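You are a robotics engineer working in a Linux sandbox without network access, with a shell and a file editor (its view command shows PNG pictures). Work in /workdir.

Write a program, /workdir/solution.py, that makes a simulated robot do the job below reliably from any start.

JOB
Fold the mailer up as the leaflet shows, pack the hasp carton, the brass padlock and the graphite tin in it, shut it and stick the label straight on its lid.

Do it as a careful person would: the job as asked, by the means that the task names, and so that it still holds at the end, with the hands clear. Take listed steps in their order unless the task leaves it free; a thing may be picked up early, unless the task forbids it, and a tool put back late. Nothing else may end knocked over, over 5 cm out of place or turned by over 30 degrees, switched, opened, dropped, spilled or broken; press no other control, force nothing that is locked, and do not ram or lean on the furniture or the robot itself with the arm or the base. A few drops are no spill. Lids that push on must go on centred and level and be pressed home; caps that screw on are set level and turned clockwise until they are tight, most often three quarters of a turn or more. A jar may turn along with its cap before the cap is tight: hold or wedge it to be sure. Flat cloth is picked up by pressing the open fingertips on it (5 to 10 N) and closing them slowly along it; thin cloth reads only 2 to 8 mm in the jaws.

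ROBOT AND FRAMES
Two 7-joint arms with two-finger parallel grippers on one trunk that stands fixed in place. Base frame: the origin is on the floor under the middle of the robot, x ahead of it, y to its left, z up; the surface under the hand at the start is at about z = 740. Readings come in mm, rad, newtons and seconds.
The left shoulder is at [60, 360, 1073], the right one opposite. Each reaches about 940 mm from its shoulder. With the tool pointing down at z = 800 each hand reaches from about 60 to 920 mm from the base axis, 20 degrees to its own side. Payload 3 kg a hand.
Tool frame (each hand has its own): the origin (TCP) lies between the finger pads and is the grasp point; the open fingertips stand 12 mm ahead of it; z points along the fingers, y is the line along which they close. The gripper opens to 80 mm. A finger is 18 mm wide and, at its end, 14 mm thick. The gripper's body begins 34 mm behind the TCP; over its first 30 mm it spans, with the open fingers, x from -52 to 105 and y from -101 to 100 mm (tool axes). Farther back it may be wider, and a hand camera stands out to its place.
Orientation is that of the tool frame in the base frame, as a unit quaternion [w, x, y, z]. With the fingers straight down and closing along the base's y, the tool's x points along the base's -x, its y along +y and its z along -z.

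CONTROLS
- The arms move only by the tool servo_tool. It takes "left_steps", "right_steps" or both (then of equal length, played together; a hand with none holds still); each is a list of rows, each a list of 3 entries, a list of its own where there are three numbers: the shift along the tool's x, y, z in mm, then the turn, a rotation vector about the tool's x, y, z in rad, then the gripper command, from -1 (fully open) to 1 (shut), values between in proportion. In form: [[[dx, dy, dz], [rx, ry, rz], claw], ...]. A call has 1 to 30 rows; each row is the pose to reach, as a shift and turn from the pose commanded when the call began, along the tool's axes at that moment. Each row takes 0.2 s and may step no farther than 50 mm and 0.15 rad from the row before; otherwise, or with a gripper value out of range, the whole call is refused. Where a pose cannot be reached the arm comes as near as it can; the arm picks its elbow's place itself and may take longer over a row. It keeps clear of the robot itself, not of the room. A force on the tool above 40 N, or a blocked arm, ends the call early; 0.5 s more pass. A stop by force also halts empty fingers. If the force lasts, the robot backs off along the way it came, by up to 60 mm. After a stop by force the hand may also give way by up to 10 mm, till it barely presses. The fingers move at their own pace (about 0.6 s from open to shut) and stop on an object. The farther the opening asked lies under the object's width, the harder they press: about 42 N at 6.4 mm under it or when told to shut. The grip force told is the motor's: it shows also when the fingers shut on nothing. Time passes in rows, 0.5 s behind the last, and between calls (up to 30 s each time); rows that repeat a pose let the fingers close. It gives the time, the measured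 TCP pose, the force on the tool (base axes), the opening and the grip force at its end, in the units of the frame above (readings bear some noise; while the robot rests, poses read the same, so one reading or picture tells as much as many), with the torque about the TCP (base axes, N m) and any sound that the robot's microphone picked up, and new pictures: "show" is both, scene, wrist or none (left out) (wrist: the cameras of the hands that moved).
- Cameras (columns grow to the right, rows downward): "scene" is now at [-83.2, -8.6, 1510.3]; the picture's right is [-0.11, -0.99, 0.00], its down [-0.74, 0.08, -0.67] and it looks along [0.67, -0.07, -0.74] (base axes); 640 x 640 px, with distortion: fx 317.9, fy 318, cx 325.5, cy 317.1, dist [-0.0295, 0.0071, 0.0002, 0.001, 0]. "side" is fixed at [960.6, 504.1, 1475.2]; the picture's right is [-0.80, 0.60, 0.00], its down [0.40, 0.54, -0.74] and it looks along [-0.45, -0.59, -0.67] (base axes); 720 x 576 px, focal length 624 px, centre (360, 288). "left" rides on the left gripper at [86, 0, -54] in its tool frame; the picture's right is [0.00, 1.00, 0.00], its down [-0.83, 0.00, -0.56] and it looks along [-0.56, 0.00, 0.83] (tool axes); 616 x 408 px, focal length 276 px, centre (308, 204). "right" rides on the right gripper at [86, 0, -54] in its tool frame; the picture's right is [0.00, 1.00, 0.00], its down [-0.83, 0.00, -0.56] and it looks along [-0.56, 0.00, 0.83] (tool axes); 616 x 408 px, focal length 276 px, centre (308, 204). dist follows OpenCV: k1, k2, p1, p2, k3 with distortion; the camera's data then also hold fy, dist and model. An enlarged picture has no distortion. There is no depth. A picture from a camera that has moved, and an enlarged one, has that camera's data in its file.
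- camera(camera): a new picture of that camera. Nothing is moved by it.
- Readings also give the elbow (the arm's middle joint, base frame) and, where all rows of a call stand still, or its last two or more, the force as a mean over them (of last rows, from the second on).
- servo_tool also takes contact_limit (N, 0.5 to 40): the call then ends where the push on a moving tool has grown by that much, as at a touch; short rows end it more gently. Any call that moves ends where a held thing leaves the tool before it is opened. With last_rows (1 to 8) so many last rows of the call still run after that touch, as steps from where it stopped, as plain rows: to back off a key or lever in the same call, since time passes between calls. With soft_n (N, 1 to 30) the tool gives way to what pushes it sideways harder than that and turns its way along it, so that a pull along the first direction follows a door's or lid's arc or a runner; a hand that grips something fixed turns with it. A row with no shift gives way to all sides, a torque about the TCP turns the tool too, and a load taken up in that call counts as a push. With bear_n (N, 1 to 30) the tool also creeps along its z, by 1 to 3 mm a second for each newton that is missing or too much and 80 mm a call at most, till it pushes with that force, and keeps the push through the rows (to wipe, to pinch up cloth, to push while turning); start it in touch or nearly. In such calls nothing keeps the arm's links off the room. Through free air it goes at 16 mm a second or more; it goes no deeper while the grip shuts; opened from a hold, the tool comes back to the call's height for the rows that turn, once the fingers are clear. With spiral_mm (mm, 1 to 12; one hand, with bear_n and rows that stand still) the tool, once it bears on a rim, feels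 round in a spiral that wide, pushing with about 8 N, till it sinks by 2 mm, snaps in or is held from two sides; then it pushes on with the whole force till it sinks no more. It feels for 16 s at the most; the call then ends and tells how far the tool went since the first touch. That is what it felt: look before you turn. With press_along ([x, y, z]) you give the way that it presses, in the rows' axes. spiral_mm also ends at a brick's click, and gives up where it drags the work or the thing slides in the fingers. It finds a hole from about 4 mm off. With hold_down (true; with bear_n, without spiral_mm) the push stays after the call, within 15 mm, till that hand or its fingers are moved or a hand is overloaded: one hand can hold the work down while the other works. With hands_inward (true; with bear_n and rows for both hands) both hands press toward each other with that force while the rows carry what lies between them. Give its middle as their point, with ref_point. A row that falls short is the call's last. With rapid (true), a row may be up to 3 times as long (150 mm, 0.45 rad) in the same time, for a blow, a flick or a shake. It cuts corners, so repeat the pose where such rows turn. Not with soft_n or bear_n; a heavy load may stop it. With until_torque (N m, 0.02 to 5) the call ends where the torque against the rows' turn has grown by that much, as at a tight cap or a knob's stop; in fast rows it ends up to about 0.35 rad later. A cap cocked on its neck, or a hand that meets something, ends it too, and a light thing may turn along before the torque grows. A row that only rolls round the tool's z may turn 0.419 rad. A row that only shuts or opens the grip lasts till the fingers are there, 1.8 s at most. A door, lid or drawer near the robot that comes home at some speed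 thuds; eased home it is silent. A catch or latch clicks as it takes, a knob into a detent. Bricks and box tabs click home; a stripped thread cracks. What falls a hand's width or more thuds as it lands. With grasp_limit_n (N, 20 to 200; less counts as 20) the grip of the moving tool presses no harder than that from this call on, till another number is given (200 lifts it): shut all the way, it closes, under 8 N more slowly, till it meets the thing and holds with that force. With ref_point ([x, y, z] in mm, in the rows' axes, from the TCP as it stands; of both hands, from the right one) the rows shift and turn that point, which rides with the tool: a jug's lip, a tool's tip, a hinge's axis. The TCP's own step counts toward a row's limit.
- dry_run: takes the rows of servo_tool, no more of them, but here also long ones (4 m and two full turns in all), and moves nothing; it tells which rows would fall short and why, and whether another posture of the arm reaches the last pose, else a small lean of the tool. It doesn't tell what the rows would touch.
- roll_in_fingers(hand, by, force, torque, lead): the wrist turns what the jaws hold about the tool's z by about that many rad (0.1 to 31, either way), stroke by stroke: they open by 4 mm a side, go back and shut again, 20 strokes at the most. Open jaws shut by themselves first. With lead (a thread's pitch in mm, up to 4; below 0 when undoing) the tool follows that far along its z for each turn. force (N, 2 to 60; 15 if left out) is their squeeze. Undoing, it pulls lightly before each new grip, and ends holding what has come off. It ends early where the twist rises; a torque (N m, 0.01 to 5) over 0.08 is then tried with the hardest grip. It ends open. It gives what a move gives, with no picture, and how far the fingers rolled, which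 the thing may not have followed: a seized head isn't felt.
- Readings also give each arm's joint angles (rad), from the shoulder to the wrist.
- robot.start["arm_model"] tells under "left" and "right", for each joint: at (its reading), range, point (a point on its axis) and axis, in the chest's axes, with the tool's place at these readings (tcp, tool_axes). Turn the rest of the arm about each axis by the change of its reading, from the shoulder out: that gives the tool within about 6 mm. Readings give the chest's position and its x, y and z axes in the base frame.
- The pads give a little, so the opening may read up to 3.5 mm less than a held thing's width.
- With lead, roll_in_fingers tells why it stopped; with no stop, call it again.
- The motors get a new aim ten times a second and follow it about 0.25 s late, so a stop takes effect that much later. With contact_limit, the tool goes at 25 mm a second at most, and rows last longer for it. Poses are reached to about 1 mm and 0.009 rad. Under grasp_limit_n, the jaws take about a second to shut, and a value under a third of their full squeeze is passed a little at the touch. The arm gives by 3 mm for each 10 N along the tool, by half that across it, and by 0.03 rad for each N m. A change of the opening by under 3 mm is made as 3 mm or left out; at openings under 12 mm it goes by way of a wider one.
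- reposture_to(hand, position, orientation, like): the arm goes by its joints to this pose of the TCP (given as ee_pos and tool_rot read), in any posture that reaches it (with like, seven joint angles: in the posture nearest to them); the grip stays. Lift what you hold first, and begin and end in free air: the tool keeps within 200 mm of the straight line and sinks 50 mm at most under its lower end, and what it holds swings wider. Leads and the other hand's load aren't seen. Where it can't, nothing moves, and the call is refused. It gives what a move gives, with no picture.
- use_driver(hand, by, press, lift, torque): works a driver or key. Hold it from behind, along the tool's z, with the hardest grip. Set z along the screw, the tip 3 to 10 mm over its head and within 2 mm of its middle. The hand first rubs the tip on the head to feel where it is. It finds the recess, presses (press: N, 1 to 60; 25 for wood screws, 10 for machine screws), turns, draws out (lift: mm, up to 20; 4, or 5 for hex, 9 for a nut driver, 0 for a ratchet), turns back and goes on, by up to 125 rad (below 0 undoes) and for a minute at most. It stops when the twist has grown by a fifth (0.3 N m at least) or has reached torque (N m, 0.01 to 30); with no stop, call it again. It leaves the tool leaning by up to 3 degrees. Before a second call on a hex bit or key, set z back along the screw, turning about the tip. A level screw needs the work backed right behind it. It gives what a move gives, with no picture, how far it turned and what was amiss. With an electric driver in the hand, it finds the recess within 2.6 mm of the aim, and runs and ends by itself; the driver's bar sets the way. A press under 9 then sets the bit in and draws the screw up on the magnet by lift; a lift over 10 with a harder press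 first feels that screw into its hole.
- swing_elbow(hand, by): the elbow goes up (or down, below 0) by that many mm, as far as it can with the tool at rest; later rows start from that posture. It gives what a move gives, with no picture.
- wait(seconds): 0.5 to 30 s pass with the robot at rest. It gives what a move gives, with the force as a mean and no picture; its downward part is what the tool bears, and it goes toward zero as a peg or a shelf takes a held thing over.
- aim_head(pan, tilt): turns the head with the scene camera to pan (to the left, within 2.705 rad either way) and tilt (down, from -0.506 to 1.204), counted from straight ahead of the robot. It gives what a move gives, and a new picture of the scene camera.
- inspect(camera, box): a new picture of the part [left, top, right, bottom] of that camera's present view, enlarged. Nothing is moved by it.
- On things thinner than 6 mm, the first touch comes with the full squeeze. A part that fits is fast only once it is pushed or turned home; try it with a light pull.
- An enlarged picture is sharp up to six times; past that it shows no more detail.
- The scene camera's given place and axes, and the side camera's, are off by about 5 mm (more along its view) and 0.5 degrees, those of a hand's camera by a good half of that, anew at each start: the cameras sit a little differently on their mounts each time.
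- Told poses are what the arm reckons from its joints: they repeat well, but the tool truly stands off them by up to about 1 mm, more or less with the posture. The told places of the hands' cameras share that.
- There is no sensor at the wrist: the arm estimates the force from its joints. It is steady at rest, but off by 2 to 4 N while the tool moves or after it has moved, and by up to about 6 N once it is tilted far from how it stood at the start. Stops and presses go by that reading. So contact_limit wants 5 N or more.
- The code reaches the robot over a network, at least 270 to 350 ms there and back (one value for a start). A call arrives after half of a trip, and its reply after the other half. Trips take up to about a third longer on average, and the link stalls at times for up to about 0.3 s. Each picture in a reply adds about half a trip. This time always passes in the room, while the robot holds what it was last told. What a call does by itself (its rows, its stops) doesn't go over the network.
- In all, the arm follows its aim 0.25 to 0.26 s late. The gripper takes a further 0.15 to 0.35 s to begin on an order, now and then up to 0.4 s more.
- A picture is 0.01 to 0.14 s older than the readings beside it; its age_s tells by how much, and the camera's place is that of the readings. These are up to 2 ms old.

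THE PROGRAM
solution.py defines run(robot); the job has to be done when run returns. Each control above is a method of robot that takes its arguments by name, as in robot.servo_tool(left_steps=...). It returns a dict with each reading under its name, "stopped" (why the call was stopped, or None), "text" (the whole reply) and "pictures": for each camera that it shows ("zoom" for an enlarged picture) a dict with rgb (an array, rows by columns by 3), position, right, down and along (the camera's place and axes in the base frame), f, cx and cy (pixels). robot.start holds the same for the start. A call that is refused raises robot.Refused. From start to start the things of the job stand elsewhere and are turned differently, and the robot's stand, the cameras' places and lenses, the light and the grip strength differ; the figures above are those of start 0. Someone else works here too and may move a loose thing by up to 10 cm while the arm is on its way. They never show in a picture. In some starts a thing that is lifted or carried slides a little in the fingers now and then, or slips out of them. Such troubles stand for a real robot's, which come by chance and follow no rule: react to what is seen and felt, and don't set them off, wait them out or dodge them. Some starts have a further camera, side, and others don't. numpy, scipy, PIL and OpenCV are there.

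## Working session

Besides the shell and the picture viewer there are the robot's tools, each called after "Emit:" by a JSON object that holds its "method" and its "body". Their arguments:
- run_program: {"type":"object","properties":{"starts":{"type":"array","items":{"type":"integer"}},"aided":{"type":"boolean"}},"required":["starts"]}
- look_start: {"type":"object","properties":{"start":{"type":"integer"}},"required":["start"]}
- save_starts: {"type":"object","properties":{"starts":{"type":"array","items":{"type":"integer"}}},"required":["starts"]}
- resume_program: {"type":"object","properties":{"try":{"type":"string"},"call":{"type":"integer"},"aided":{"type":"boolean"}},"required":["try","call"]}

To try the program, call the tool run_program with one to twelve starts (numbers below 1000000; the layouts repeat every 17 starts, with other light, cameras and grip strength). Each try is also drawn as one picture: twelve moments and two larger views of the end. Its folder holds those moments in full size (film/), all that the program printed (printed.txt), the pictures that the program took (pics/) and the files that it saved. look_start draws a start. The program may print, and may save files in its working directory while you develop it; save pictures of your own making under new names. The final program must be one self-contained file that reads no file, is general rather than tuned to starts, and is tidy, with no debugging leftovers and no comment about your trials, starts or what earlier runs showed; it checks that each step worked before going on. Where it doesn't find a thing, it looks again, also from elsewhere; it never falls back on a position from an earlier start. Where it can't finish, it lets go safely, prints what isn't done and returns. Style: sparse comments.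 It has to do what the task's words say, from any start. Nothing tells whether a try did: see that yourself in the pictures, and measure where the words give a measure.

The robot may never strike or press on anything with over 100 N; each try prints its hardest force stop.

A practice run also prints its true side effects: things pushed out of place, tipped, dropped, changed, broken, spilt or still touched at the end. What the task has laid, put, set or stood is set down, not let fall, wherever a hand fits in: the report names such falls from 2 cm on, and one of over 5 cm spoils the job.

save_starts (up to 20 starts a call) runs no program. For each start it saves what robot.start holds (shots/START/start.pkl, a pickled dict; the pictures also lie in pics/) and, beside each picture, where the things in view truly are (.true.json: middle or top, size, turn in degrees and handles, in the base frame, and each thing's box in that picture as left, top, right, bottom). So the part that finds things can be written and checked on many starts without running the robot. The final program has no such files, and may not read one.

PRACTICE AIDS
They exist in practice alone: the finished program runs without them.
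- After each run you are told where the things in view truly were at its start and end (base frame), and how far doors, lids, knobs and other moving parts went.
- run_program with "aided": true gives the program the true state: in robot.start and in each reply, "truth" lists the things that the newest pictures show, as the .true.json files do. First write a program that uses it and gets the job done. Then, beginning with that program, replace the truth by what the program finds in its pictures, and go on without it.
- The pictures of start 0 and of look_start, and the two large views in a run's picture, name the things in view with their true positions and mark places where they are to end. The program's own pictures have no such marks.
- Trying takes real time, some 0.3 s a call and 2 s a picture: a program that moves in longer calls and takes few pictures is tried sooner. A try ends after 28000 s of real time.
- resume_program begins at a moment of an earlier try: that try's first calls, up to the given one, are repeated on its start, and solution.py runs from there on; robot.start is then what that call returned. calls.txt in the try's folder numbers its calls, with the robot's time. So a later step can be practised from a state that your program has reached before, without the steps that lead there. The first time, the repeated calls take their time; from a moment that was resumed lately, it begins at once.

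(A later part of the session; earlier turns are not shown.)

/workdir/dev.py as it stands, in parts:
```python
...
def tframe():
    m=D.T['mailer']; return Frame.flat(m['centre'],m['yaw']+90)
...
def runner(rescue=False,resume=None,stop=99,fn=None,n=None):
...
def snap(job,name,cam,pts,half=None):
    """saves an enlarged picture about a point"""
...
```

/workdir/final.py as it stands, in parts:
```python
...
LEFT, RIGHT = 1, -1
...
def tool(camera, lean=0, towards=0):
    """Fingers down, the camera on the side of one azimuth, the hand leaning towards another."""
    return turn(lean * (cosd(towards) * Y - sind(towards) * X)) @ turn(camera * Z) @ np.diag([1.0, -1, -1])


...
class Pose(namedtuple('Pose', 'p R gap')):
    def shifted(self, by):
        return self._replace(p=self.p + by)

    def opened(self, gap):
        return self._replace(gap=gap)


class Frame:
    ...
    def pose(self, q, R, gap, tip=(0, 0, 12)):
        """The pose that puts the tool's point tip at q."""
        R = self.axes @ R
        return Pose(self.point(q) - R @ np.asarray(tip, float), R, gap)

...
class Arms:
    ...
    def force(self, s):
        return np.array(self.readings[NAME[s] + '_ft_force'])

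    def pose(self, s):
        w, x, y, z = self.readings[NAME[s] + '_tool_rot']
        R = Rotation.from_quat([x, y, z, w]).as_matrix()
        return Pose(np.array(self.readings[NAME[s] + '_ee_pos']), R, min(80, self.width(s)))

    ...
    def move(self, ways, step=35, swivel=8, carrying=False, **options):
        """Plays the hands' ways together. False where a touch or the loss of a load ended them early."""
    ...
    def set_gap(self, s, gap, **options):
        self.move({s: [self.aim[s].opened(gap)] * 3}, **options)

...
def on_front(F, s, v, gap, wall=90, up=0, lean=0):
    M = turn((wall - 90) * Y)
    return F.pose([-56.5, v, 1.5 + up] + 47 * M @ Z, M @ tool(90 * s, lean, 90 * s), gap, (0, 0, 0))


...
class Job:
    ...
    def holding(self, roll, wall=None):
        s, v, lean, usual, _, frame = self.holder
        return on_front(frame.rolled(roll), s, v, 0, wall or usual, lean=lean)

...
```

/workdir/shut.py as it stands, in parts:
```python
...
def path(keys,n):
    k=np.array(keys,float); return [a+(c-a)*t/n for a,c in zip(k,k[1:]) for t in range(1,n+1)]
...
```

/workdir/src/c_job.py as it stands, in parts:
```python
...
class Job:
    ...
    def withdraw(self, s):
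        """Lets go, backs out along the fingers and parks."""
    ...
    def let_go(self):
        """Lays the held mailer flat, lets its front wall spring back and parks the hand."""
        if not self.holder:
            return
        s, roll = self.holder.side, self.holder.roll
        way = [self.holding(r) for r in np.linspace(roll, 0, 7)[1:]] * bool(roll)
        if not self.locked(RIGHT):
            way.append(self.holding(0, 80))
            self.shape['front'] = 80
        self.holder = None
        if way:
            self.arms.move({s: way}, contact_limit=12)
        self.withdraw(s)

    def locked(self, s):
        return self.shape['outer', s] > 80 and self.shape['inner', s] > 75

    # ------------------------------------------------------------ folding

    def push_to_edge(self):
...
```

```bash
cd /workdir; ./lv 067_start0 200 400 190 | sed -E 's/ (RFE|RBE|ROW|LFE|LBE|LOW|FW)=90//g; s/stopped in (row [0-9]+) \([a-z ]+\): ([a-z ]{20})[^|]*/\1 \2/'; tail -3 runs/067_start0/log.txt | cut -c1-200
```

```text
 .[202] t371 let_go:918<clamp_ears:1057 F 3 2 w 2.6 19.5 | [495, -69, 742] 0 0 FW=80 BW=72 L=-19 LFE=86 LBE=86 RFE=84
 .[203] t373 withdraw:846<let_go:919 F 2 2 w 45 19.5 | [515, -68, 743] 0 2 FW=79 BW=72 LFE=86 LBE=86 RFE=84 ROW=44
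 .[204] t375 withdraw:848<let_go:919 F 2 2 w 45 19.5 | [447, -73, 789] 23 58 FW=74 BW=71 L=-18 LFE=86 LBE=86 RFE=84
 .[208] t387 approach:863<clamp_ears:1058 F 5 1 w 80.1 19.5 | [447, -73, 789] 23 58 FW=74 BW=71 L=-18 LFE=86 LBE=86
 fit[211] fit:764<approach:864 len 63 share 0.07 moved 7 0.3s err [40.3 -17.5 -47.5] -23.8 tilt 0/58 FW=80/74 BAD
 fit[215] fit:764<approach:864 len 135 share 0.21 moved 14 0.3s err [-42.5 -26.3 -47.5] 25.1 tilt 0/58 FW=80/74 BAD
 .[216] t394 withdraw:848<clear_hands:854 F 4 1 w 80.1 19.5 | [447, -73, 789] 23 58 FW=74 BW=71 L=-18 LFE=86 LBE=86
 fit[221] fit:764<approach:864 len 108 share 0.11 moved 13 0.2s err [48.1 -6.3 -47.5] -22 tilt 0/58 BAD
 fit[225] fit:764<approach:864 len 176 share 0.15 moved 29 0.3s err [4.9 -8.4 -47.5] 16.4 tilt 0/58 BAD
the mailer is not to be seen as expected
 fit[228] fit:764<look:771 len 101 share 0.10 moved 13 0.3s err [48.3 -6.4 -47.5] -21.8 tilt 0/58 BAD
 fit[232] fit:764<look:775 len 165 share 0.14 moved 30 0.3s err [0.3 -7.5 -47.5] 15 tilt 0/58 BAD
 fit[235] fit:764<look:771 len 101 share 0.10 moved 13 0.3s err [48.3 -6.2 -47.5] -21.9 tilt 0/58 BAD
 fit[239] fit:764<look:775 len 154 share 0.13 moved 30 0.3s err [0.5 -7.6 -47.5] 15 tilt 0/58 BAD
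the mailer is not to be seen as expected
 .[241] t420 approach:863<clamp_ears:1058 F 4 1 w 80.1 19.5 | [447, -73, 789] 23 58 FW=74 BW=71 L=-18 LFE=86 LBE=86
 fit[244] fit:764<approach:864 len 65 share 0.07 moved 9 0.3s err [40.3 -21.3 -47.5] -24.4 tilt 0/58 FW=80/74 BAD
 fit[248] fit:764<approach:864 len 274 share 0.27 moved 33 0.3s err [29.8 -14.1 -47.5] 25.6 tilt 0/58 FW=80/74 BAD
 .[249] t427 withdraw:848<clear_hands:854 F 5 1 w 80.1 19.5 | [447, -73, 789] 23 58 FW=74 BW=71 L=-18 LFE=86 LBE=86
 fit[254] fit:764<approach:864 len 101 share 0.10 moved 13 0.3s err [48. -6.5 -47.5] -21.7 tilt 0/58 BAD
 fit[258] fit:764<approach:864 len 171 share 0.15 moved 29 0.3s err [4.6 -8.5 -47.5] 16.3 tilt 0/58 BAD
the mailer is not to be seen as expected
 fit[261] fit:764<look:771 len 102 share 0.10 moved 12 0.3s err [47.7 -6.3 -47.5] -22 tilt 0/58 BAD
 fit[265] fit:764<look:775 len 163 share 0.14 moved 30 0.3s err [5.2 -8.2 -47.5] 16.4 tilt 0/58 BAD
 fit[268] fit:764<look:771 len 103 share 0.10 moved 12 0.3s err [48.1 -6.5 -47.5] -22 tilt 0/58 BAD
 fit[272] fit:764<look:775 len 172 share 0.15 moved 30 0.3s err [0.8 -7.6 -47.5] 15.3 tilt 0/58 BAD
the mailer is not to be seen as expected
 .[274] t454 approach:863<clamp_ears:1058 F 4 2 w 80.1 19.5 | [447, -73, 789] 23 58 FW=74 BW=71 L=-18 LFE=86 LBE=86
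 fit[277] fit:764<approach:864 len 63 share 0.07 moved 7 0.3s err [40.4 -18.8 -47.5] -24 tilt 0/58 FW=80/74 BAD
 fit[281] fit:764<approach:864 len 132 share 0.20 moved 13 0.3s err [-42.8 -25.4 -47.5] 24.9 tilt 0/58 FW=80/74 BAD
 .[282] t460 withdraw:848<clear_hands:854 F 4 2 w 80.1 19.5 | [447, -73, 789] 23 58 FW=74 BW=71 L=-18 LFE=86 LBE=86
 fit[287] fit:764<approach:864 len 103 share 0.10 moved 13 0.3s err [47.9 -6.3 -47.5] -21.8 tilt 0/58 BAD
 fit[291] fit:764<approach:864 len 159 share 0.13 moved 31 0.3s err [0.9 -7.5 -47.5] 15.1 tilt 0/58 BAD
the mailer is not to be seen as expected
 fit[294] fit:764<look:771 len 94 share 0.09 moved 12 0.3s err [47.9 -6.4 -47.5] -21.9 tilt 0/58 BAD
 fit[298] fit:764<look:775 len 160 share 0.13 moved 31 0.3s err [-0.2 -6.9 -47.5] 14.6 tilt 0/58 BAD
 fit[301] fit:764<look:771 len 109 share 0.11 moved 13 0.3s err [48.1 -6.3 -47.5] -21.9 tilt 0/58 BAD
 fit[305] fit:764<look:775 len 160 share 0.14 moved 30 0.3s err [0.8 -7.6 -47.5] 15.1 tilt 0/58 BAD
the mailer is not to be seen as expected
 .[307] t486 approach:863<clamp_ears:1058 F 5 2 w 80.1 19.5 | [447, -73, 789] 23 58 FW=74 BW=71 L=-18 LFE=86 LBE=86
 fit[310] fit:764<approach:864 len 59 share 0.07 moved 6 0.3s err [41. -16.4 -47.5] -24 tilt 0/58 FW=80/74 BAD
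 fit[314] fit:764<approach:864 len 138 share 0.21 moved 13 0.3s err [-42.5 -26. -47.5] 25.1 tilt 0/58 FW=80/74 BAD
 .[315] t492 withdraw:848<clear_hands:854 F 5 2 w 80.1 19.5 | [447, -73, 789] 23 58 FW=74 BW=71 L=-18 LFE=86 LBE=86
 fit[320] fit:764<approach:864 len 100 share 0.10 moved 13 0.3s err [48.3 -6.1 -47.5] -22.1 tilt 0/58 BAD
 fit[324] fit:764<approach:864 len 172 share 0.15 moved 30 0.3s err [1.2 -7.7 -47.5] 15.3 tilt 0/58 BAD
the mailer is not to be seen as expected
 fit[327] fit:764<look:771 len 106 share 0.10 moved 12 0.3s err [48.1 -6.5 -47.5] -21.9 tilt 0/58 BAD
 fit[331] fit:764<look:775 len 162 share 0.14 moved 30 0.3s err [0.3 -7.6 -47.5] 15.1 tilt 0/58 BAD
 fit[334] fit:764<look:771 len 108 share 0.11 moved 13 0.3s err [47.8 -6.5 -47.5] -21.8 tilt 0/58 BAD
 fit[338] fit:764<look:775 len 170 share 0.14 moved 31 0.3s err [0.3 -7.3 -47.5] 15 tilt 0/58 BAD
the mailer is not to be seen as expected
 .[340] t518 approach:863<clamp_ears:1058 F 5 2 w 80.1 19.5 | [447, -73, 789] 23 58 FW=74 BW=71 L=-18 LFE=86 LBE=86
 fit[343] fit:764<approach:864 len 56 share 0.06 moved 7 0.3s err [40.4 -18.5 -47.5] -24.1 tilt 0/58 FW=80/74 BAD
 fit[347] fit:764<approach:864 len 144 share 0.22 moved 13 0.3s err [-42.8 -25.2 -47.5] 24.9 tilt 0/58 FW=80/74 BAD
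 .[348] t524 withdraw:848<clear_hands:854 F 3 2 w 80.1 19.5 | [447, -73, 789] 23 58 FW=74 BW=71 L=-18 LFE=86 LBE=86
 fit[353] fit:764<approach:864 len 112 share 0.11 moved 12 0.3s err [48.1 -7. -47.5] -21.6 tilt 0/58 BAD
 fit[357] fit:764<approach:864 len 168 share 0.14 moved 30 0.3s err [2.2 -8.1 -47.5] 15.7 tilt 0/58 BAD
the mailer is not to be seen as expected
== FAILED lock the right wall
== end [447, -73, 789] 23 58 LFE=86 RFE=84 ROW=44 RWT=5 label [-12.4 -318.5 76. ] -38 hasp [232.3 299. 17. ] -17 brass [167.6 323.2 17. ] 64 graph [300.1 274.6 17. ] -20
the mailer is not to be seen as expected
== FAILED lock the right wall
== end [447.0, -73.0, 789.0] 23 58 LFE=86 RFE=84 ROW=44 RWT=5 label [ -12.4 -318.5   76. ] -38 hasp  [232.3 299.   17. ] -17 brass [167.6 323.2  17. ] 64 graph [300.1 274.6  17. ] -20
```

```bash
cd /workdir && cat > solution.py <<'E'
import sys; sys.path.insert(0,'/workdir')
import dev
from dev import *
def fn(job):
    A=job.arms; F=job.box
    A.move({LEFT:[job.holding(0,80)]},contact_limit=12); job.holder=None
    A.set_gap(LEFT,45)
    P=A.pose(LEFT).p+20*X
    snap(job,'l1','left',P,15)
    A.move({RIGHT:[F.pose([-40,-110,150],tool(-90,20,-90),80)]}); snap(job,'r1','right',P,15)
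    A.move({RIGHT:[F.pose([-40,-100,110],tool(-90,35,-90),80)]}); snap(job,'r2','right',P,15)
    a=A.aim[LEFT]
    for d in ((0,0,-1),(0,0,-2),(0,0,-3),(0,0,0),(0,-6,0),(0,-12,0),(8,-12,0)):
        A.move({LEFT:[a.shifted(np.array(d,float))]*2}); print(d,A.force(LEFT))
    snap(job,'r3','right',P,15)
run=dev.runner(resume=('063_start0',6),stop=0,fn=fn,n=201)
E
echo
```

```text
(no output)
```

Emit:
{"method": "resume_program", "body": {"try": "063_start0", "call": 201, "aided": true}}

```text
start 0: the program ran to its end; ended at 388 s after 15 calls; force stops 0; side effects: none; picture: runs/068_start0/film.png
truly, at the start (base frame, mm): mailer middle [459.0, -24.0, 741.0], turned -71.0 degrees; hasp carton middle [544.0, 293.0, 757.0], turned -84.0 degrees; mailer inside top [462.0, -23.0, 743.0], turned -71.0 degrees; brass padlock middle [475.0, 290.0, 757.0], turned -3.0 degrees; graphite tin middle [616.0, 297.0, 757.0], turned -87.0 degrees; label middle [560.0, -371.0, 816.0], turned -105.0 degrees; mailer right back ear middle [576.0, -105.0, 741.0], turned to 0.0 degrees (shut 90.0, open 0.0); mailer right lid wing middle [653.0, -66.0, 741.0], turned to 0.0 degrees (shut 90.0, open 0.0); order board middle [544.0, 293.0, 744.0], turned -87.0 degrees; mailer right wall top middle [509.0, -170.0, 741.0], turned to 0.0 degrees (shut 90.0, open 0.0); mailer right outer wall middle [499.0, -140.0, 741.0], turned to -0.0 degrees (shut 90.0, open 0.0); mailer right inner wall middle [519.0, -200.0, 741.0], turned to 0.0 degrees (shut 90.0, open 0.0); mailer back wall middle [540.0, 4.0, 741.0], turned to -0.0 degrees (shut 90.0, open 0.0); mailer lid middle [619.0, 31.0, 741.0], turned to -0.0 degrees (shut 90.0, open 0.0); mailer right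 front ear middle [416.0, -160.0, 741.0], turned to -0.0 degrees (shut 90.0, open 0.0); mailer tuck flap middle [695.0, 57.0, 741.0], turned to -0.0 degrees (shut 90.0, open 0.0)
truly, at the end (base frame, mm): mailer middle [516.0, -74.0, 741.0], turned -89.0 degrees; hasp carton middle [544.0, 293.0, 757.0], turned -84.0 degrees; mailer inside top [520.0, -74.0, 743.0], turned -89.0 degrees; brass padlock middle [475.0, 290.0, 757.0], turned -3.0 degrees; graphite tin middle [616.0, 297.0, 757.0], turned -87.0 degrees; label middle [560.0, -371.0, 816.0], turned -105.0 degrees; mailer left front ear middle [477.0, 18.0, 773.0], turned to 85.8 degrees (shut 90.0, open 0.0); mailer front wall middle [454.0, -74.0, 770.0], turned to 78.8 degrees (shut 90.0, open 0.0); mailer right front ear middle [479.0, -167.0, 773.0], turned to 83.9 degrees (shut 90.0, open 0.0); mailer right inner wall middle [517.0, -231.0, 810.0], turned to 1.3 degrees (shut 90.0, open 0.0); mailer right wall top middle [517.0, -211.0, 785.0], turned to 5.2 degrees (shut 90.0, open 0.0); mailer left outer wall middle [515.0, 49.0, 742.0], turned to 0.6 degrees (shut 90.0, open 0.0); mailer right outer wall middle [517.0, -188.0, 762.0], turned to 44.5 degrees (shut 90.0, open 0.0); mailer left back ear middle [556.0, 18.0, 776.0], turned to 86.2 degrees (shut 90.0, open 0.0); mailer left wall top middle [514.0, 81.0, 742.0], turned to 1.2 degrees (shut 90.0, open 0.0); mailer right back ear middle [558.0, -167.0, 776.0], turned to 82.4 degrees (shut 90.0, open 0.0)
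truly, parts that move: mailer right back ear turns from 90 (shut) to 0 (open) degrees: 0 at the start, 0 to 82.4 on the way, 82.4 at the end; mailer right lid wing turns from 90 (shut) to 0 (open) degrees: 0 at the start, 0 to 0 on the way, 0 at the end; mailer right wall top turns from 90 (shut) to 0 (open) degrees: 0 at the start, 0 to 5.2 on the way, 5.2 at the end; mailer right outer wall turns from 90 (shut) to 0 (open) degrees: -0 at the start, -0 to 44.5 on the way, 44.5 at the end; mailer right inner wall turns from 90 (shut) to 0 (open) degrees: 0 at the start, 0 to 1.4 on the way, 1.3 at the end; mailer back wall turns from 90 (shut) to 0 (open) degrees: -0 at the start, -0 to 72.4 on the way, 72.1 at the end; mailer lid turns from 90 (shut) to 0 (open) degrees: -0 at the start, -18.6 to -0 on the way, -18.6 at the end; mailer right front ear turns from 90 (shut) to 0 (open) degrees: -0 at the start, -0 to 83.9 on the way, 83.9 at the end
```

```bash
cd /workdir && cat runs/068_start0/log.txt | cut -c1-120 ; ./mont 2 700 'l1.png' 'r?.png'
```

```text
  .[202] t371 serv  F 3 2 w 2.6 19.5 | [495.0, -69.0, 742.0] 0 0 FW=80 BW=72 L=-19 LFE=86 LBE=86 RFE=84
  .[203] t373 serv  F 2 2 w 45.0 19.5 | [515.0, -68.0, 743.0] 0 2 FW=79 BW=72 LFE=86 LBE=86 RFE=84 ROW=44
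  .[205] t376 serv  F 2 1 w 45.0 79.6 | [515.0, -68.0, 743.0] 0 2 FW=79 LFE=86 LBE=86 RFE=84 ROW=44 RWT=5
  .[207] t378 serv  F 2 1 w 45.0 79.6 | [515.0, -68.0, 743.0] 0 2 FW=78 LFE=86 LBE=86 RFE=84 RBE=82 ROW=44 RWT=5
  .[209] t380 serv  F 2 1 w 45.0 79.6 | [515.0, -68.0, 743.0] 0 1 FW=79 LFE=86 LBE=86 RFE=84 RBE=82 ROW=44 RWT=5
(0, 0, -1) [ 0.7  1.7 -0.2]
  .[210] t381 serv  F 2 1 w 45.0 79.6 | [516.0, -68.0, 742.0] 0 1 FW=79 LFE=86 LBE=86 RFE=84 RBE=82 ROW=44 RWT=5
(0, 0, -2) [0.7 2.  0.3]
  .[211] t382 serv  F 2 1 w 45.0 79.6 | [516.0, -68.0, 742.0] 0 0 FW=80 LFE=86 LBE=86 RFE=84 RBE=82 ROW=44 RWT=5
(0, 0, -3) [0.6 1.9 0.2]
  .[212] t384 serv  F 3 1 w 45.0 79.6 | [516.0, -68.0, 743.0] 0 1 FW=79 LFE=86 LBE=86 RFE=84 RBE=82 ROW=44 RWT=5
(0, 0, 0) [ 1.8  2.1 -0.6]
  .[213] t385 serv  F 2 1 w 45.0 79.6 | [516.0, -74.0, 741.0] 1 0 FW=79 LFE=86 LBE=86 RFE=84 RBE=82 ROW=44 RWT=5
(0, -6, 0) [0.5 1.8 0.1]
  .[214] t386 serv  F 2 1 w 45.0 79.6 | [516.0, -74.0, 741.0] 1 0 FW=79 LFE=86 LBE=86 RFE=84 RBE=82 ROW=44 RWT=5
(0, -12, 0) [1.1 2.2 0.2]
  .[215] t387 serv  F 1 1 w 45.0 79.6 | [516.0, -74.0, 741.0] 1 0 FW=79 LFE=86 LBE=86 RFE=84 RBE=82 ROW=44 RWT=5
(8, -12, 0) [ 0.7  1.  -0.2]
== DONE t387 real 30
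== end [516.0, -74.0, 741.0] 1 0 FW=79 LFE=86 LBE=86 RFE=84 RBE=82 ROW=44 RWT=5 label [  38.8 -297.7   76. ] -16 hasp  [
```

View /workdir/tmp/a.png

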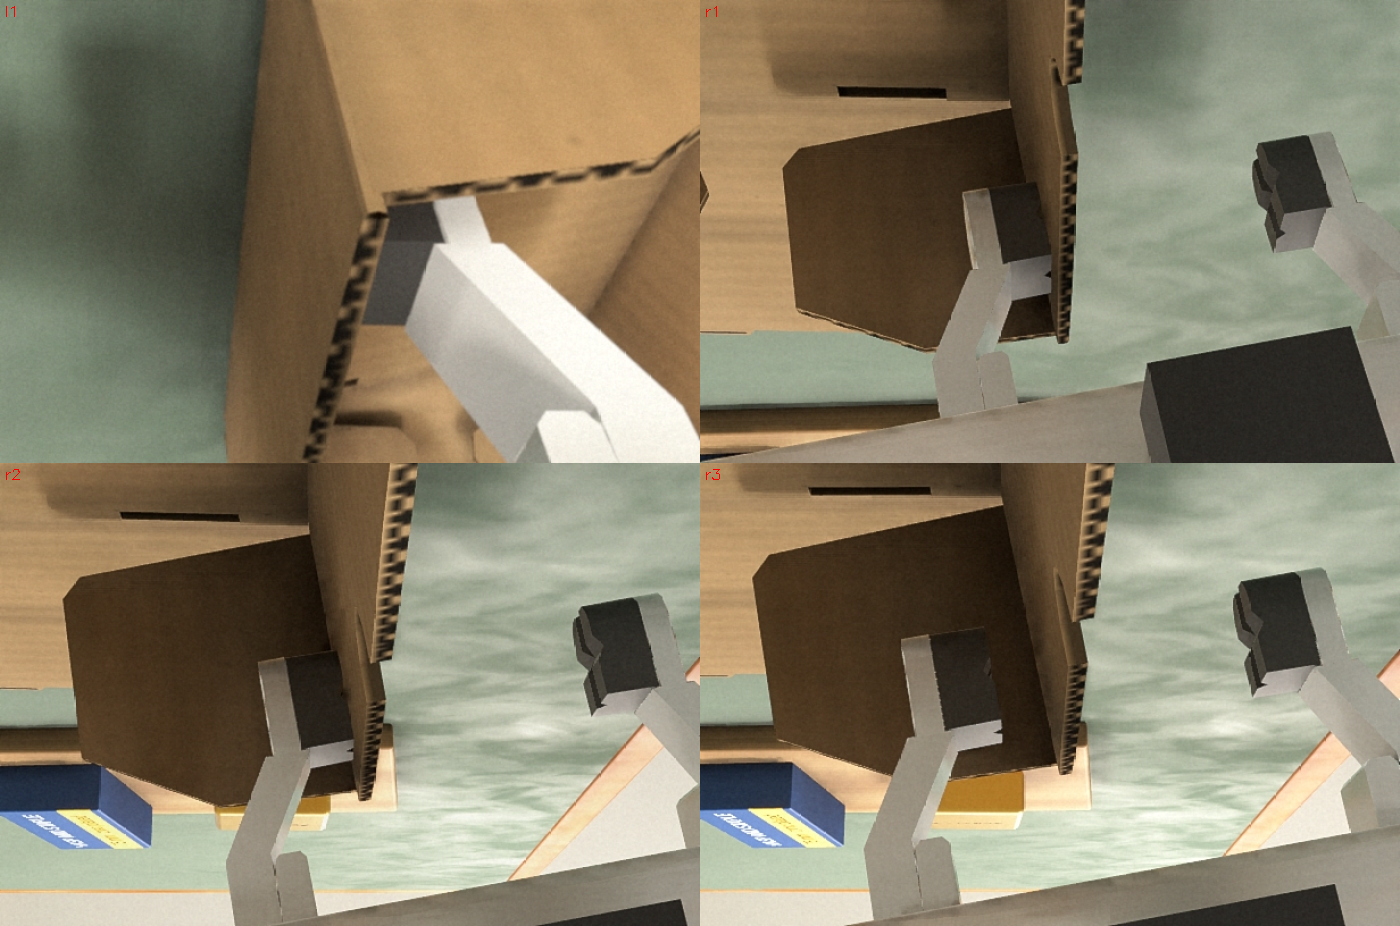

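```bash
cd /workdir && for d in 063_start0 063_start7 063_start13; do echo $d; grep -o 'serv [a-z_]*:[0-9]*.* w [0-9.]* [0-9.]*' runs/$d/log.txt | awk '{l=$(NF-1); r=$NF; split($2,a,":"); if (l>1&&l<5&&l!=pl) printf "L %s %s; ",a[1],l; if (r>1&&r<5&&r!=pr) printf "R %s %s; ",a[1],r; pl=l; pr=r} END{print ""}'; done
cat > solution.py <<'E'
import sys; sys.path.insert(0,'/workdir')
import dev
from dev import *
def fn(job):
    A=job.arms; F=job.box
    A.move({LEFT:[job.holding(0,80)]},contact_limit=12); job.holder=None
    print(A.readings['text'])
    A.set_gap(LEFT,45); a=A.aim[LEFT]; z=a.R[:,2]
    A.move({LEFT:[a.shifted(8*z)]*2},step=4)
    A.move({LEFT:[a.shifted(8*z+8*X)]*2})
    A.move({LEFT:[a.shifted(8*X-10*z)]*2})
    for i,f in enumerate((200,200,200,30,30,30,200,200)):
        F=tframe(); A.move({LEFT:[on_front(F,LEFT,72-i,45,80)]*2}); A.set_gap(LEFT,0,grasp_limit_n=f); print(f,A.readings['left_grip_force'])
        A.move({LEFT:[on_front(F,LEFT,72-i,0,90,8),on_front(F,LEFT,72-i,0,80)]}); A.set_gap(LEFT,45)
run=dev.runner(resume=('063_start0',6),stop=0,fn=fn,n=201)
E
```

```text
063_start0
R hold 2.9; L fold_back 2.9; L fold_back 3.1; L fold_back 2.9; R hold 2.9; L hold 2.6; 
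063_start7
R hold 2.9; L fold_back 2.9; L fold_back 3.1; L fold_back 2.9; R hold 2.9; L hold 2.9; R hold 2.9; 
063_start13
R hold 3.0; L fold_back 3.0; L fold_back 3.9; L fold_back 3.0; R hold 3.0; R hold 3.0; R hold 3.0; L hold 3.0; R hold 3.0; L crease_flap 3.0; R fold_wing 3.0; L fold_wing 3.0; 
```

Emit:
{"method": "resume_program", "body": {"try": "063_start0", "call": 201, "aided": true}}

```text
start 0: the program ran to its end; ended at 437 s after 37 calls; force stops 0; side effects: none; picture: runs/069_start0/film.png
truly, at the start (base frame, mm): mailer middle [459.0, -24.0, 741.0], turned -71.0 degrees; hasp carton middle [544.0, 293.0, 757.0], turned -84.0 degrees; mailer inside top [462.0, -23.0, 743.0], turned -71.0 degrees; brass padlock middle [475.0, 290.0, 757.0], turned -3.0 degrees; graphite tin middle [616.0, 297.0, 757.0], turned -87.0 degrees; label middle [560.0, -371.0, 816.0], turned -105.0 degrees; mailer right back ear middle [576.0, -105.0, 741.0], turned to 0.0 degrees (shut 90.0, open 0.0); mailer right lid wing middle [653.0, -66.0, 741.0], turned to 0.0 degrees (shut 90.0, open 0.0); order board middle [544.0, 293.0, 744.0], turned -87.0 degrees; mailer right wall top middle [509.0, -170.0, 741.0], turned to 0.0 degrees (shut 90.0, open 0.0); mailer right outer wall middle [499.0, -140.0, 741.0], turned to -0.0 degrees (shut 90.0, open 0.0); mailer right inner wall middle [519.0, -200.0, 741.0], turned to 0.0 degrees (shut 90.0, open 0.0); mailer back wall middle [540.0, 4.0, 741.0], turned to -0.0 degrees (shut 90.0, open 0.0); mailer lid middle [619.0, 31.0, 741.0], turned to -0.0 degrees (shut 90.0, open 0.0); mailer right front ear middle [416.0, -160.0, 741.0], turned to -0.0 degrees (shut 90.0, open 0.0); mailer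 tuck flap middle [695.0, 57.0, 741.0], turned to -0.0 degrees (shut 90.0, open 0.0)
truly, at the end (base frame, mm): mailer middle [536.0, -68.0, 741.0], turned -90.0 degrees; hasp carton middle [544.0, 293.0, 757.0], turned -84.0 degrees; mailer inside top [540.0, -68.0, 743.0], turned -90.0 degrees; brass padlock middle [475.0, 290.0, 757.0], turned -3.0 degrees; graphite tin middle [616.0, 297.0, 757.0], turned -87.0 degrees; label middle [560.0, -371.0, 816.0], turned -105.0 degrees; mailer left front ear middle [499.0, 24.0, 773.0], turned to 85.8 degrees (shut 90.0, open 0.0); mailer front wall middle [474.0, -68.0, 770.0], turned to 79.6 degrees (shut 90.0, open 0.0); mailer left outer wall middle [535.0, 55.0, 742.0], turned to 0.2 degrees (shut 90.0, open 0.0); mailer left back ear middle [579.0, 24.0, 776.0], turned to 86.2 degrees (shut 90.0, open 0.0); mailer left wall top middle [535.0, 87.0, 742.0], turned to 1.1 degrees (shut 90.0, open 0.0); mailer left inner wall middle [535.0, 119.0, 743.0], turned to 1.2 degrees (shut 90.0, open 0.0); mailer back wall middle [603.0, -68.0, 769.0], turned to 68.8 degrees (shut 90.0, open 0.0); mailer right front ear middle [500.0, -161.0, 773.0], turned to 83.8 degrees (shut 90.0, open 0.0); mailer left lid wing middle [649.0, 36.0, 839.0], turned to 1.3 degrees (shut 90.0, open 0.0); mailer right back ear middle [580.0, -161.0, 776.0], turned to 82.3 degrees (shut 90.0, open 0.0)
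truly, parts that move: mailer right back ear turns from 90 (shut) to 0 (open) degrees: 0 at the start, 0 to 82.3 on the way, 82.3 at the end; mailer right lid wing turns from 90 (shut) to 0 (open) degrees: 0 at the start, 0 to 0 on the way, 0 at the end; mailer right wall top turns from 90 (shut) to 0 (open) degrees: 0 at the start, 0 to 0 on the way, 0 at the end; mailer right outer wall turns from 90 (shut) to 0 (open) degrees: -0 at the start, -0 to 44.5 on the way, 44 at the end; mailer right inner wall turns from 90 (shut) to 0 (open) degrees: 0 at the start, 0 to 0 on the way, 0 at the end; mailer back wall turns from 90 (shut) to 0 (open) degrees: -0 at the start, -0 to 72.4 on the way, 68.8 at the end; mailer lid turns from 90 (shut) to 0 (open) degrees: -0 at the start, -18.6 to -0 on the way, -18.5 at the end; mailer right front ear turns from 90 (shut) to 0 (open) degrees: -0 at the start, -0 to 83.9 on the way, 83.8 at the end
```

```bash
cd /workdir && cat runs/069_start0/log.txt | sed -E 's/\.0\b//g; s/  +/ /g; s/ BW.*| LFE.*//' | cut -c1-120 | grep -v '^mailer\|^truth\|^$' | head -70
```

```text
 .[202] t371 serv F 3 2 w 2.6 19.5 | [495, -69, 742] 0 0 FW=80
t: 371.3
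left_ee_pos: [430.4, -0.1, 788.2]
left_tool_rot: [0.061, 0.705, 0.704, 0.062]
left_ft_force: [0.8, 1.2, 2.7]
left_wrist_torque: [-0.04, 0.04, 0.05]
left_gripper_width: 2.6
left_grip_force: 41.8
left_joint angles: [0.539, 0.456, 0.173, 2.344, -0.73, 0.281, -0.185]
left_elbow: [235.1, 239.1, 1321]
right_ee_pos: [493.8, -392.1, 1040]
right_tool_rot: [-0.001, -0.707, 0.707, -0.001]
right_ft_force: [1.6, -1, 1.5]
right_wrist_torque: [-0.06, 0.14, -0.09]
right_gripper_width: 19.5
right_grip_force: 0.1
right_joint angles: [-0.054, -0.302, -0.017, 2.482, -0.01, 0.962, -1.637]
right_elbow: [45.2, -361, 1398.9]
left joints allow a turn about the tool's z of: [3.84, -3.665]
chest position: [0.1, 0.1, 1073.1]
chest axes: [[1, 0, 0.0001], [0, 1, 0], [-0.0001, 0, 1]]
head pan, tilt: [-0.12, 0.92]
stops so far: 1, the hardest at 40 N
 .[203] t373 serv F 2 2 w 45 19.5 | [515, -68, 743] 0 2 FW=79
 .[204] t375 serv F 2 2 w 45 19.5 | [516, -69, 741] 0 0 FW=79
 .[205] t376 serv F 2 3 w 45 19.5 | [516, -69, 741] 0 0 FW=79
 .[206] t377 serv F 2 2 w 45 19.5 | [516, -69, 741] 0 0 FW=79
 .[207] t378 serv F 1 2 w 45 19.5 | [516, -69, 741] 0 0 FW=79
 .[208] t381 serv F 1 2 w 2.9 19.5 | [517, -69, 742] 0 0 FW=80
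200 42.7
 .[209] t383 serv F 4 2 w 2.9 19.5 | [517, -68, 742] 0 0 FW=80
 .[210] t384 serv F 2 1 w 45 19.5 | [516, -68, 741] 0 0 FW=80
 .[211] t386 serv F 2 1 w 45 19.5 | [516, -68, 741] 0 0 FW=80
 .[212] t388 serv F 2 1 w 2.9 19.5 | [516, -68, 742] 0 0 FW=80
200 41.6
 .[213] t390 serv F 2 2 w 2.9 19.5 | [517, -69, 742] 0 0 FW=79
 .[214] t392 serv F 2 2 w 44.7 19.5 | [517, -69, 741] 0 0 FW=79
 .[215] t393 serv F 2 2 w 44.7 19.5 | [517, -69, 741] 0 0 FW=79
 .[216] t395 serv F 2 2 w 2.9 19.5 | [517, -69, 742] 0 0 FW=80
200 41.8
 .[217] t397 serv F 1 1 w 2.9 19.5 | [517, -69, 742] 0 0 FW=80
 .[218] t399 serv F 2 1 w 45 19.5 | [517, -69, 741] 0 0 FW=80
 .[219] t400 serv F 1 1 w 45 19.5 | [517, -69, 741] 0 0 FW=80
 .[220] t403 serv F 1 1 w 2.9 19.5 | [517, -69, 742] 0 0 FW=80
30 25.4
 .[221] t405 serv F 2 1 w 2.9 19.5 | [518, -68, 742] 0 0 FW=80
 .[222] t407 serv F 1 1 w 45.2 19.5 | [518, -68, 741] 0 0 FW=80
 .[223] t408 serv F 1 1 w 45.2 19.5 | [518, -68, 741] 0 0 FW=80
 .[224] t411 serv F 1 1 w 2.9 19.5 | [519, -68, 742] 0 0 FW=80
30 25.1
 .[225] t413 serv F 2 1 w 2.9 19.5 | [519, -68, 742] 0 0 FW=80
 .[226] t415 serv F 2 1 w 44.7 19.5 | [518, -68, 741] 0 0 FW=77
 .[227] t416 serv F 2 1 w 44.7 19.5 | [518, -68, 741] 0 0 FW=77
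 .[228] t419 serv F 4 1 w 2.6 19.5 | [519, -68, 741] 0 0 FW=80
30 24.8
 .[229] t421 serv F 3 1 w 2.6 19.5 | [519, -68, 742] 0 0 FW=80
 .[230] t423 serv F 2 1 w 45 19.5 | [535, -68, 741] 0 0 FW=80
 .[231] t424 serv F 2 1 w 45 19.5 | [535, -68, 741] 0 0 FW=80
 .[232] t426 serv F 2 1 w 2.9 19.5 | [535, -68, 742] 0 0 FW=80
200 42.1
 .[233] t428 serv F 6 1 w 2.9 19.5 | [536, -68, 742] 0 0 FW=80
 .[234] t430 serv F 3 1 w 45.2 19.5 | [536, -68, 741] 0 0 FW=80
 .[235] t431 serv F 3 1 w 45.2 19.5 | [536, -68, 741] 0 0 FW=80
 .[236] t433 serv F 2 1 w 2.9 19.5 | [536, -68, 742] 0 0 FW=80
200 42
 .[237] t435 serv F 2 1 w 2.9 19.5 | [536, -68, 742] 0 0 FW=80
 .[238] t436 serv F 2 1 w 45 19.5 | [536, -68, 741] 0 0 FW=80
== DONE t436 real 117
== end [536, -68, 741] 0 0 FW=80
```

```bash
cd /workdir
python3 - <<'E'
C='src/c_job.py'; s=open(C).read()
a='''        if way:
            self.arms.move({s: way}, contact_limit=12)
        self.withdraw(s)
'''
b='''        if way:
            self.arms.move({s: way}, contact_limit=12)
        # The card can cling to a pad; sliding down along the wall frees it.
        pose = self.arms.aim[s].opened(22)
        deeper = pose.shifted(10 * pose.R[:, 2])
        self.arms.move({s: [pose, pose, deeper, deeper, deeper.opened(50), deeper.opened(50)]}, step=4)
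        self.withdraw(s)
'''
assert a in s; open(C,'w').write(s.replace(a,b))
E
./build; cat > solution.py <<'E'
import sys; sys.path.insert(0,'/workdir')
import dev
run=dev.runner(resume=('063_start0',6),stop=9,n=201)
E
cat > lv <<'E'
#!/bin/bash
# lv RUNDIRPREFIX from to [width] : log lines between two call numbers
awk -v a=$2 -v b=$3 '{ if (match($0,/\[[0-9]+\]/)) n=substr($0,RSTART+1,RLENGTH-2)+0; if (n>=a && n<=b) print }' runs/$1/log.txt | grep -v 'ready:\| repo \| wait ' | sed -E 's/\.0\b//g; s/  +/ /g; s/ serv / /; s/\[ /[/g; s/(look|fit):[0-9]+<//g; s/ (RFE|RBE|ROW|LFE|LBE|LOW|FW|BW)=90//g; s/stopped in (row [0-9]+) \([a-z ]+\): ([a-z ]{20})[^|]*/\1 \2/' | cut -c1-${4:-180} | head -${5:-70}
E
```

```text
(no output)
```

Emit:
{"method": "resume_program", "body": {"try": "063_start0", "call": 201, "aided": true}}

```text
start 0: the program ran to its end; ended at 535 s after 91 calls; force stops 0; side effects: lo box front is still touched; picture: runs/070_start0/film.png
truly, at the start (base frame, mm): mailer middle [459.0, -24.0, 741.0], turned -71.0 degrees; hasp carton middle [544.0, 293.0, 757.0], turned -84.0 degrees; mailer inside top [462.0, -23.0, 743.0], turned -71.0 degrees; brass padlock middle [475.0, 290.0, 757.0], turned -3.0 degrees; graphite tin middle [616.0, 297.0, 757.0], turned -87.0 degrees; label middle [560.0, -371.0, 816.0], turned -105.0 degrees; mailer right back ear middle [576.0, -105.0, 741.0], turned to 0.0 degrees (shut 90.0, open 0.0); mailer right lid wing middle [653.0, -66.0, 741.0], turned to 0.0 degrees (shut 90.0, open 0.0); order board middle [544.0, 293.0, 744.0], turned -87.0 degrees; mailer right wall top middle [509.0, -170.0, 741.0], turned to 0.0 degrees (shut 90.0, open 0.0); mailer right outer wall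 middle [499.0, -140.0, 741.0], turned to -0.0 degrees (shut 90.0, open 0.0); mailer right inner wall middle [519.0, -200.0, 741.0], turned to 0.0 degrees (shut 90.0, open 0.0); mailer back wall middle [540.0, 4.0, 741.0], turned to -0.0 degrees (shut 90.0, open 0.0); mailer lid middle [619.0, 31.0, 741.0], turned to -0.0 degrees (shut 90.0, open 0.0); mailer right front ear middle [416.0, -160.0, 741.0], turned to -0.0 degrees (shut 90.0, open 0.0); mailer tuck flap middle [695.0, 57.0, 741.0], turned to -0.0 degrees (shut 90.0, open 0.0)
truly, at the end (base frame, mm): mailer middle [495.0, -72.0, 742.0], turned -90.0 degrees; hasp carton middle [544.0, 293.0, 757.0], turned -84.0 degrees; mailer inside top [499.0, -72.0, 743.0], turned -90.0 degrees; brass padlock middle [475.0, 290.0, 757.0], turned -3.0 degrees; graphite tin middle [616.0, 297.0, 757.0], turned -87.0 degrees; label middle [560.0, -371.0, 816.0], turned -105.0 degrees; mailer right front ear middle [463.0, -162.0, 769.0], turned to 89.5 degrees (shut 90.0, open 0.0); mailer right wall top middle [495.0, -162.0, 800.0], turned to 90.2 degrees (shut 90.0, open 0.0); mailer right inner wall middle [495.0, -158.0, 771.0], turned to 89.0 degrees (shut 90.0, open 0.0); mailer right outer wall middle [495.0, -165.0, 771.0], turned to 89.5 degrees (shut 90.0, open 0.0); mailer front wall middle [438.0, -72.0, 770.0], turned to 90.2 degrees (shut 90.0, open 0.0); mailer right back ear middle [527.0, -162.0, 769.0], turned to 89.5 degrees (shut 90.0, open 0.0); mailer back wall middle [552.0, -72.0, 771.0], turned to 89.3 degrees (shut 90.0, open 0.0); mailer right lid wing middle [570.0, -175.0, 852.0], turned to 0.7 degrees (shut 90.0, open 0.0); mailer lid middle [571.0, -72.0, 851.0], turned to -19.0 degrees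 (shut 90.0, open 0.0); mailer left front ear middle [463.0, 18.0, 769.0], turned to 89.5 degrees (shut 90.0, open 0.0)
truly, parts that move: mailer right back ear turns from 90 (shut) to 0 (open) degrees: 0 at the start, 0 to 90.1 on the way, 89.5 at the end; mailer right lid wing turns from 90 (shut) to 0 (open) degrees: 0 at the start, 0 to 0.8 on the way, 0.7 at the end; mailer right wall top turns from 90 (shut) to 0 (open) degrees: 0 at the start, 0 to 99.1 on the way, 90.2 at the end; mailer right outer wall turns from 90 (shut) to 0 (open) degrees: -0 at the start, -0 to 90.4 on the way, 89.5 at the end; mailer right inner wall turns from 90 (shut) to 0 (open) degrees: 0 at the start, 0 to 100.2 on the way, 89 at the end; mailer back wall turns from 90 (shut) to 0 (open) degrees: -0 at the start, -0 to 89.3 on the way, 89.3 at the end; mailer lid turns from 90 (shut) to 0 (open) degrees: -0 at the start, -19 to -0 on the way, -19 at the end; mailer right front ear turns from 90 (shut) to 0 (open) degrees: -0 at the start, -0 to 90.1 on the way, 89.5 at the end
```

```bash
cd /workdir; ./lv 070_start0 200 400 160; tail -2 runs/070_start0/log.txt | cut -c1-200
```

```text
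 .[202] t371 let_go:918<clamp_ears:1061 F 3 2 w 2.6 19.5 | [495, -69, 742] 0 0 FW=80 BW=72 L=-19 LFE=86 LBE=86 RFE=84
 .[203] t374 let_go:922<clamp_ears:1061 F 2 2 w 49.7 19.5 | [504, -69, 741] 0 0 FW=78 BW=72 LFE=86 LBE=86 RFE=84 ROW=44
 .[204] t376 withdraw:848<let_go:923 F 3 2 w 49.7 19.5 | [504, -69, 741] 0 0 FW=78 BW=72 L=-19 LFE=86 LBE=86 RFE=84
 .[208] t388 approach:863<clamp_ears:1062 F 5 1 w 79.8 19.5 | [504, -69, 741] 0 0 FW=78 BW=72 L=-19 LFE=86 LBE=86
 fit[211] approach:864 len 2301 share 0.98 moved 10 0.3s err [0.4 0.5 0.5] 0.3 
 .[212] t391 approach:863<clamp_ears:1062 F 4 1 w 79.8 19.5 | [504, -69, 741] 0 0 FW=78 BW=72 L=-19 LFE=86 LBE=86
 fit[215] approach:864 len 2255 share 0.97 moved 0 0.3s err [0.5 0.5 0.5] 0.3 
 .[216] t395 clamp_ears:1063<lock_side:1071 F 5 2 w 79.8 19.5 | [504, -69, 741] 0 0 FW=78 BW=72 L=-19 LFE=86 LBE=86 RFE=84
 ![217] t399 clamp_ears:1065<lock_side:1071 F 14 2 w 49.7 19.5 | [504, -69, 741] 0 0 FW=87 BW=87 L=-19 LFE=85 LBE=86
 ![219] t404 approach:863<lock_side:1082 F 13 1 w 49.7 19.5 | [504, -69, 741] 0 0 FW=87 BW=87 L=-19 LFE=85 LBE=86
 fit[222] approach:864 len 1678 share 0.96 moved 0 0.3s err [0.6 0.8 0.5] 0.3 
 fit[222] approach:864 len 1678 share 0.96 moved 0 0.3s err [0.6 0.8 0.5] 0.3 
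 ![223] t410 lock_side:1086 F 13 3 w 49.7 35.4 | [504, -69, 743] 0 1 LFE=87 LBE=88 RWT=26 RIW=13
 ![224] t414 lock_side:1088 F 12 4 w 49.7 42.4 | [504, -68, 741] 0 0 LFE=88 LBE=89 RWT=99 RIW=22
 ![225] t416 lock_side:1092 F 12 3 w 49.7 30.9 | [504, -68, 741] 0 0 LFE=88 RWT=99 RIW=47
 ![226] t418 lock_side:1092 F 12 10 w 49.7 25.7 | [504, -68, 741] 0 0 LFE=88 RWT=98 RIW=60
 ![227] t420 lock_side:1092 F 13 11 w 49.7 20.3 | [505, -69, 741] 0 0 LFE=86 LBE=88 RWT=77 RIW=91
 ![228] t422 lock_side:1092 F 5 2 w 49.9 12.5 heard: click, click row 3 the held thing left | [504, -68, 741] 0 0 LFE=87 LBE=88 RWT=80 RIW=100
 .[229] t423 lock_side:1092 F 6 3 w 49.9 12.5 | [505, -68, 741] 1 0 LFE=87 LBE=87 RWT=80 RIW=100
 ![230] t424 lock_side:1092 F 6 1 w 49.9 10.7 row 3 the held thing left | [506, -68, 742] 1 0 LFE=86 LBE=87 RWT=80 RIW=99
 .[231] t426 lock_side:1092 F 5 1 w 49.9 9.4 | [506, -68, 742] 1 0 LFE=86 LBE=86 RWT=81 RIW=99
 .[232] t427 lock_side:1094 F 5 2 w 49.9 17.4 | [505, -68, 741] 1 0 LFE=86 LBE=86 RWT=81 RIW=98
 ![233] t429 lock_side:1095 F 5 4 w 49.9 17.4 row 6 the force on the too| [505, -68, 741] 1 0 LFE=85 LBE=86 RWT=90 RIW=89
 .[234] t430 lock_side:1096 F 4 3 w 49.9 17.4 | [505, -68, 741] 1 0 LFE=85 LBE=86 RWT=90 RIW=89
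 .[235] t432 lock_side:1100 F 4 3 w 49.9 17.4 | [507, -70, 741] 0 0 FW=89 BW=88 LFE=85 LBE=86 RWT=90 RIW=89
 .[236] t434 lock_side:1101 F 4 1 w 49.9 32.5 | [507, -70, 741] 0 0 LFE=85 LBE=86 RWT=90 RIW=89
 fit[243] lock_side:1105 len 2471 share 0.97 moved 3 0.3s err [-0.5 0.6 0.5] -0.1 
 fit[243] lock_side:1105 len 2470 share 0.97 moved 3 0.3s err [-0.5 0.6 0.5] -0.1 RWT=62/90
 fit[243] lock_side:1105 len 2223 share 0.93 moved 3 0.3s err [-0.5 0.6 0.5] -0.1 RFE=83/90 ROW=49/90 RWT=4/90
== 7 crease the left wall call 243 t448 real 97
 .[245] t455 approach:863<hold:888 F 1 2 w 49.9 50.4 | [507, -70, 741] 0 0 FW=89 BW=88 L=-19 LFE=85 RWT=90 RIW=89
 fit[248] approach:864 len 1976 share 0.98 moved 0 0.2s err [-0.6 0.7 0.5] -0.2 RIW=94/89
 .[249] t460 hold:889<crease_side:1040 F 2 1 w 49.9 50.4 | [507, -70, 741] 0 0 FW=89 BW=88 L=-19 LFE=85 RWT=90 RIW=89
 .[250] t462 hold:891<crease_side:1040 F 1 1 w 49.9 2.9 | [507, -70, 742] 0 0 FW=89 BW=88 L=-19 LFE=85 RWT=90 RIW=89
 .[251] t464 hold:894<crease_side:1040 F 1 1 w 49.9 2.9 | [495, -73, 742] 0 0 BW=88 L=-19 LFE=85 RWT=90 RIW=89
 fit[254] hold:896 len 1534 share 0.97 moved 1 0.3s err [-0.3 0. -0.5] -0.2 RIW=94/89
 .[256] t471 tip:904<crease_side:1047 F 0 2 w 49.9 2.9 | [494, -86, 802] 0 26 BW=88 L=-19 LFE=85 RWT=90 RIW=89
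 fit[259] look_in_hand:788<tip:905 len 1651 share 0.99 moved 1 0.3s err [0.6 -0. 0.1] -0 tilt 26/26 
 .[260] t475 crease_side:1047 F 1 2 w 20 2.9 | [494, -86, 802] 0 26 BW=88 RWT=90 RIW=89
 .[261] t480 crease_side:1050 F 2 4 w 19.8 2.9 | [495, -72, 742] 0 0 LWT=7 LIW=6 RWT=90 RIW=89
 .[263] t485 crease_side:1053 F 1 3 w 20 2.9 | [494, -72, 742] 0 0 BW=88 LOW=48 RWT=90 RIW=89
 .[264] t487 withdraw:848<crease_side:1054 F 2 3 w 20 2.9 | [494, -72, 742] 0 0 BW=88 L=-19 RWT=90 RIW=89
 fit[269] crease_side:1055 len 1135 share 1.00 moved 1 0.2s err [0. 0.2 -0.5] -0.1 
 fit[269] crease_side:1055 len 1135 share 1.00 moved 1 0.3s err [0. 0.2 -0.5] -0.1 
 fit[269] crease_side:1055 len 745 share 0.75 moved 1 0.2s err [0. 0.3 -0.5] -0.3 RIW=94/89
== 8 lock the left wall call 269 t491 real 206
 .[271] t498 approach:863<lock_side:1082 F 2 2 w 20 2.9 | [494, -72, 742] 0 0 BW=88 RWT=90 RIW=89
 fit[274] approach:864 len 1348 share 1.00 moved 1 0.3s err [0.3 0.1 -0.5] -0 
 .[275] t504 lock_side:1086 F 4 2 w 34.6 2.9 | [494, -73, 742] 0 0 LWT=24 LIW=14 RWT=90 RIW=89
 .[276] t509 lock_side:1088 F 4 0 w 41.3 2.9 | [494, -72, 742] 0 0 LWT=99 LIW=21 RWT=90 RIW=89
 .[277] t511 lock_side:1092 F 3 1 w 31.5 2.9 | [494, -72, 742] 0 0 LWT=99 LIW=46 RWT=90 RIW=89
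 .[278] t513 lock_side:1092 F 4 1 w 26 2.9 | [494, -72, 742] 0 0 LWT=99 LIW=59 RWT=90 RIW=89
 .[279] t515 lock_side:1092 F 6 2 w 19.5 2.9 | [494, -72, 742] 0 0 LWT=75 LIW=94 RWT=90 RIW=89
 ![280] t517 lock_side:1092 F 2 2 w 15.3 2.9 row 3 the held thing left | [495, -72, 742] 0 0 LWT=69 LIW=106 RWT=90 RIW=89
 .[281] t518 lock_side:1092 F 2 2 w 14.8 2.9 | [494, -72, 742] 0 0 LWT=70 LIW=107 RWT=90 RIW=89
 ![282] t519 lock_side:1092 F 2 2 w 9.9 2.9 heard: click, click row 4 the held thing left | [495, -72, 742] 0 0 LWT=80 LIW=100 RWT=90 RIW=89
 .[283] t520 lock_side:1092 F 2 2 w 10.9 2.9 | [494, -72, 742] 0 0 LWT=80 LIW=99 RWT=90 RIW=89
 .[284] t522 lock_side:1094 F 1 2 w 16.9 2.9 | [494, -72, 742] 0 0 LWT=80 LIW=99 RWT=90 RIW=89
 ![285] t524 lock_side:1095 F 2 2 w 16.9 2.9 row 6 the force on the too| [494, -72, 742] 0 0 LWT=89 LIW=90 RWT=90 RIW=89
 .[286] t525 lock_side:1096 F 1 3 w 16.9 2.9 | [495, -72, 742] 0 0 LWT=89 LIW=90 RWT=90 RIW=89
 .[287] t528 lock_side:1101 F 1 3 w 32 2.9 | [495, -72, 742] 0 0 LWT=89 LIW=90 RWT=90 RIW=89
 fit[292] lock_side:1105 len 1095 share 1.00 moved 1 0.3s err [-0.6 0.7 -0.5] -0.1 RIW=94/89
 fit[292] lock_side:1105 len 1095 share 1.00 moved 1 0.2s err [-0.6 0.7 -0.5] -0.1 RIW=94/89
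 fit[292] lock_side:1105 len 961 share 0.91 moved 1 0.2s err [-0.5 0.7 -0.5] -0.1 RIW=94/89
== DONE t533 real 336
== end [495, -72, 742] 0 0 BW=89 L=-19 RWT=90 RIW=89 label [65. -299. 76.] -15 hasp [49. 365. 17.] 6 brass [-20. 362. 17.] 87 graph [121. 369. 17.] 3
== DONE t533 real 336
== end [495.0, -72.0, 742.0] 0 0 FW=90 BW=89 L=-19 LFE=90 RFE=90 RBE=90 ROW=90 RWT=90 RIW=89 label [  65. -299.   76.] -15 hasp  [ 49. 365.  17.] 6 brass [-20. 362.  17.] 87 graph [121. 369.  17.] 3
```

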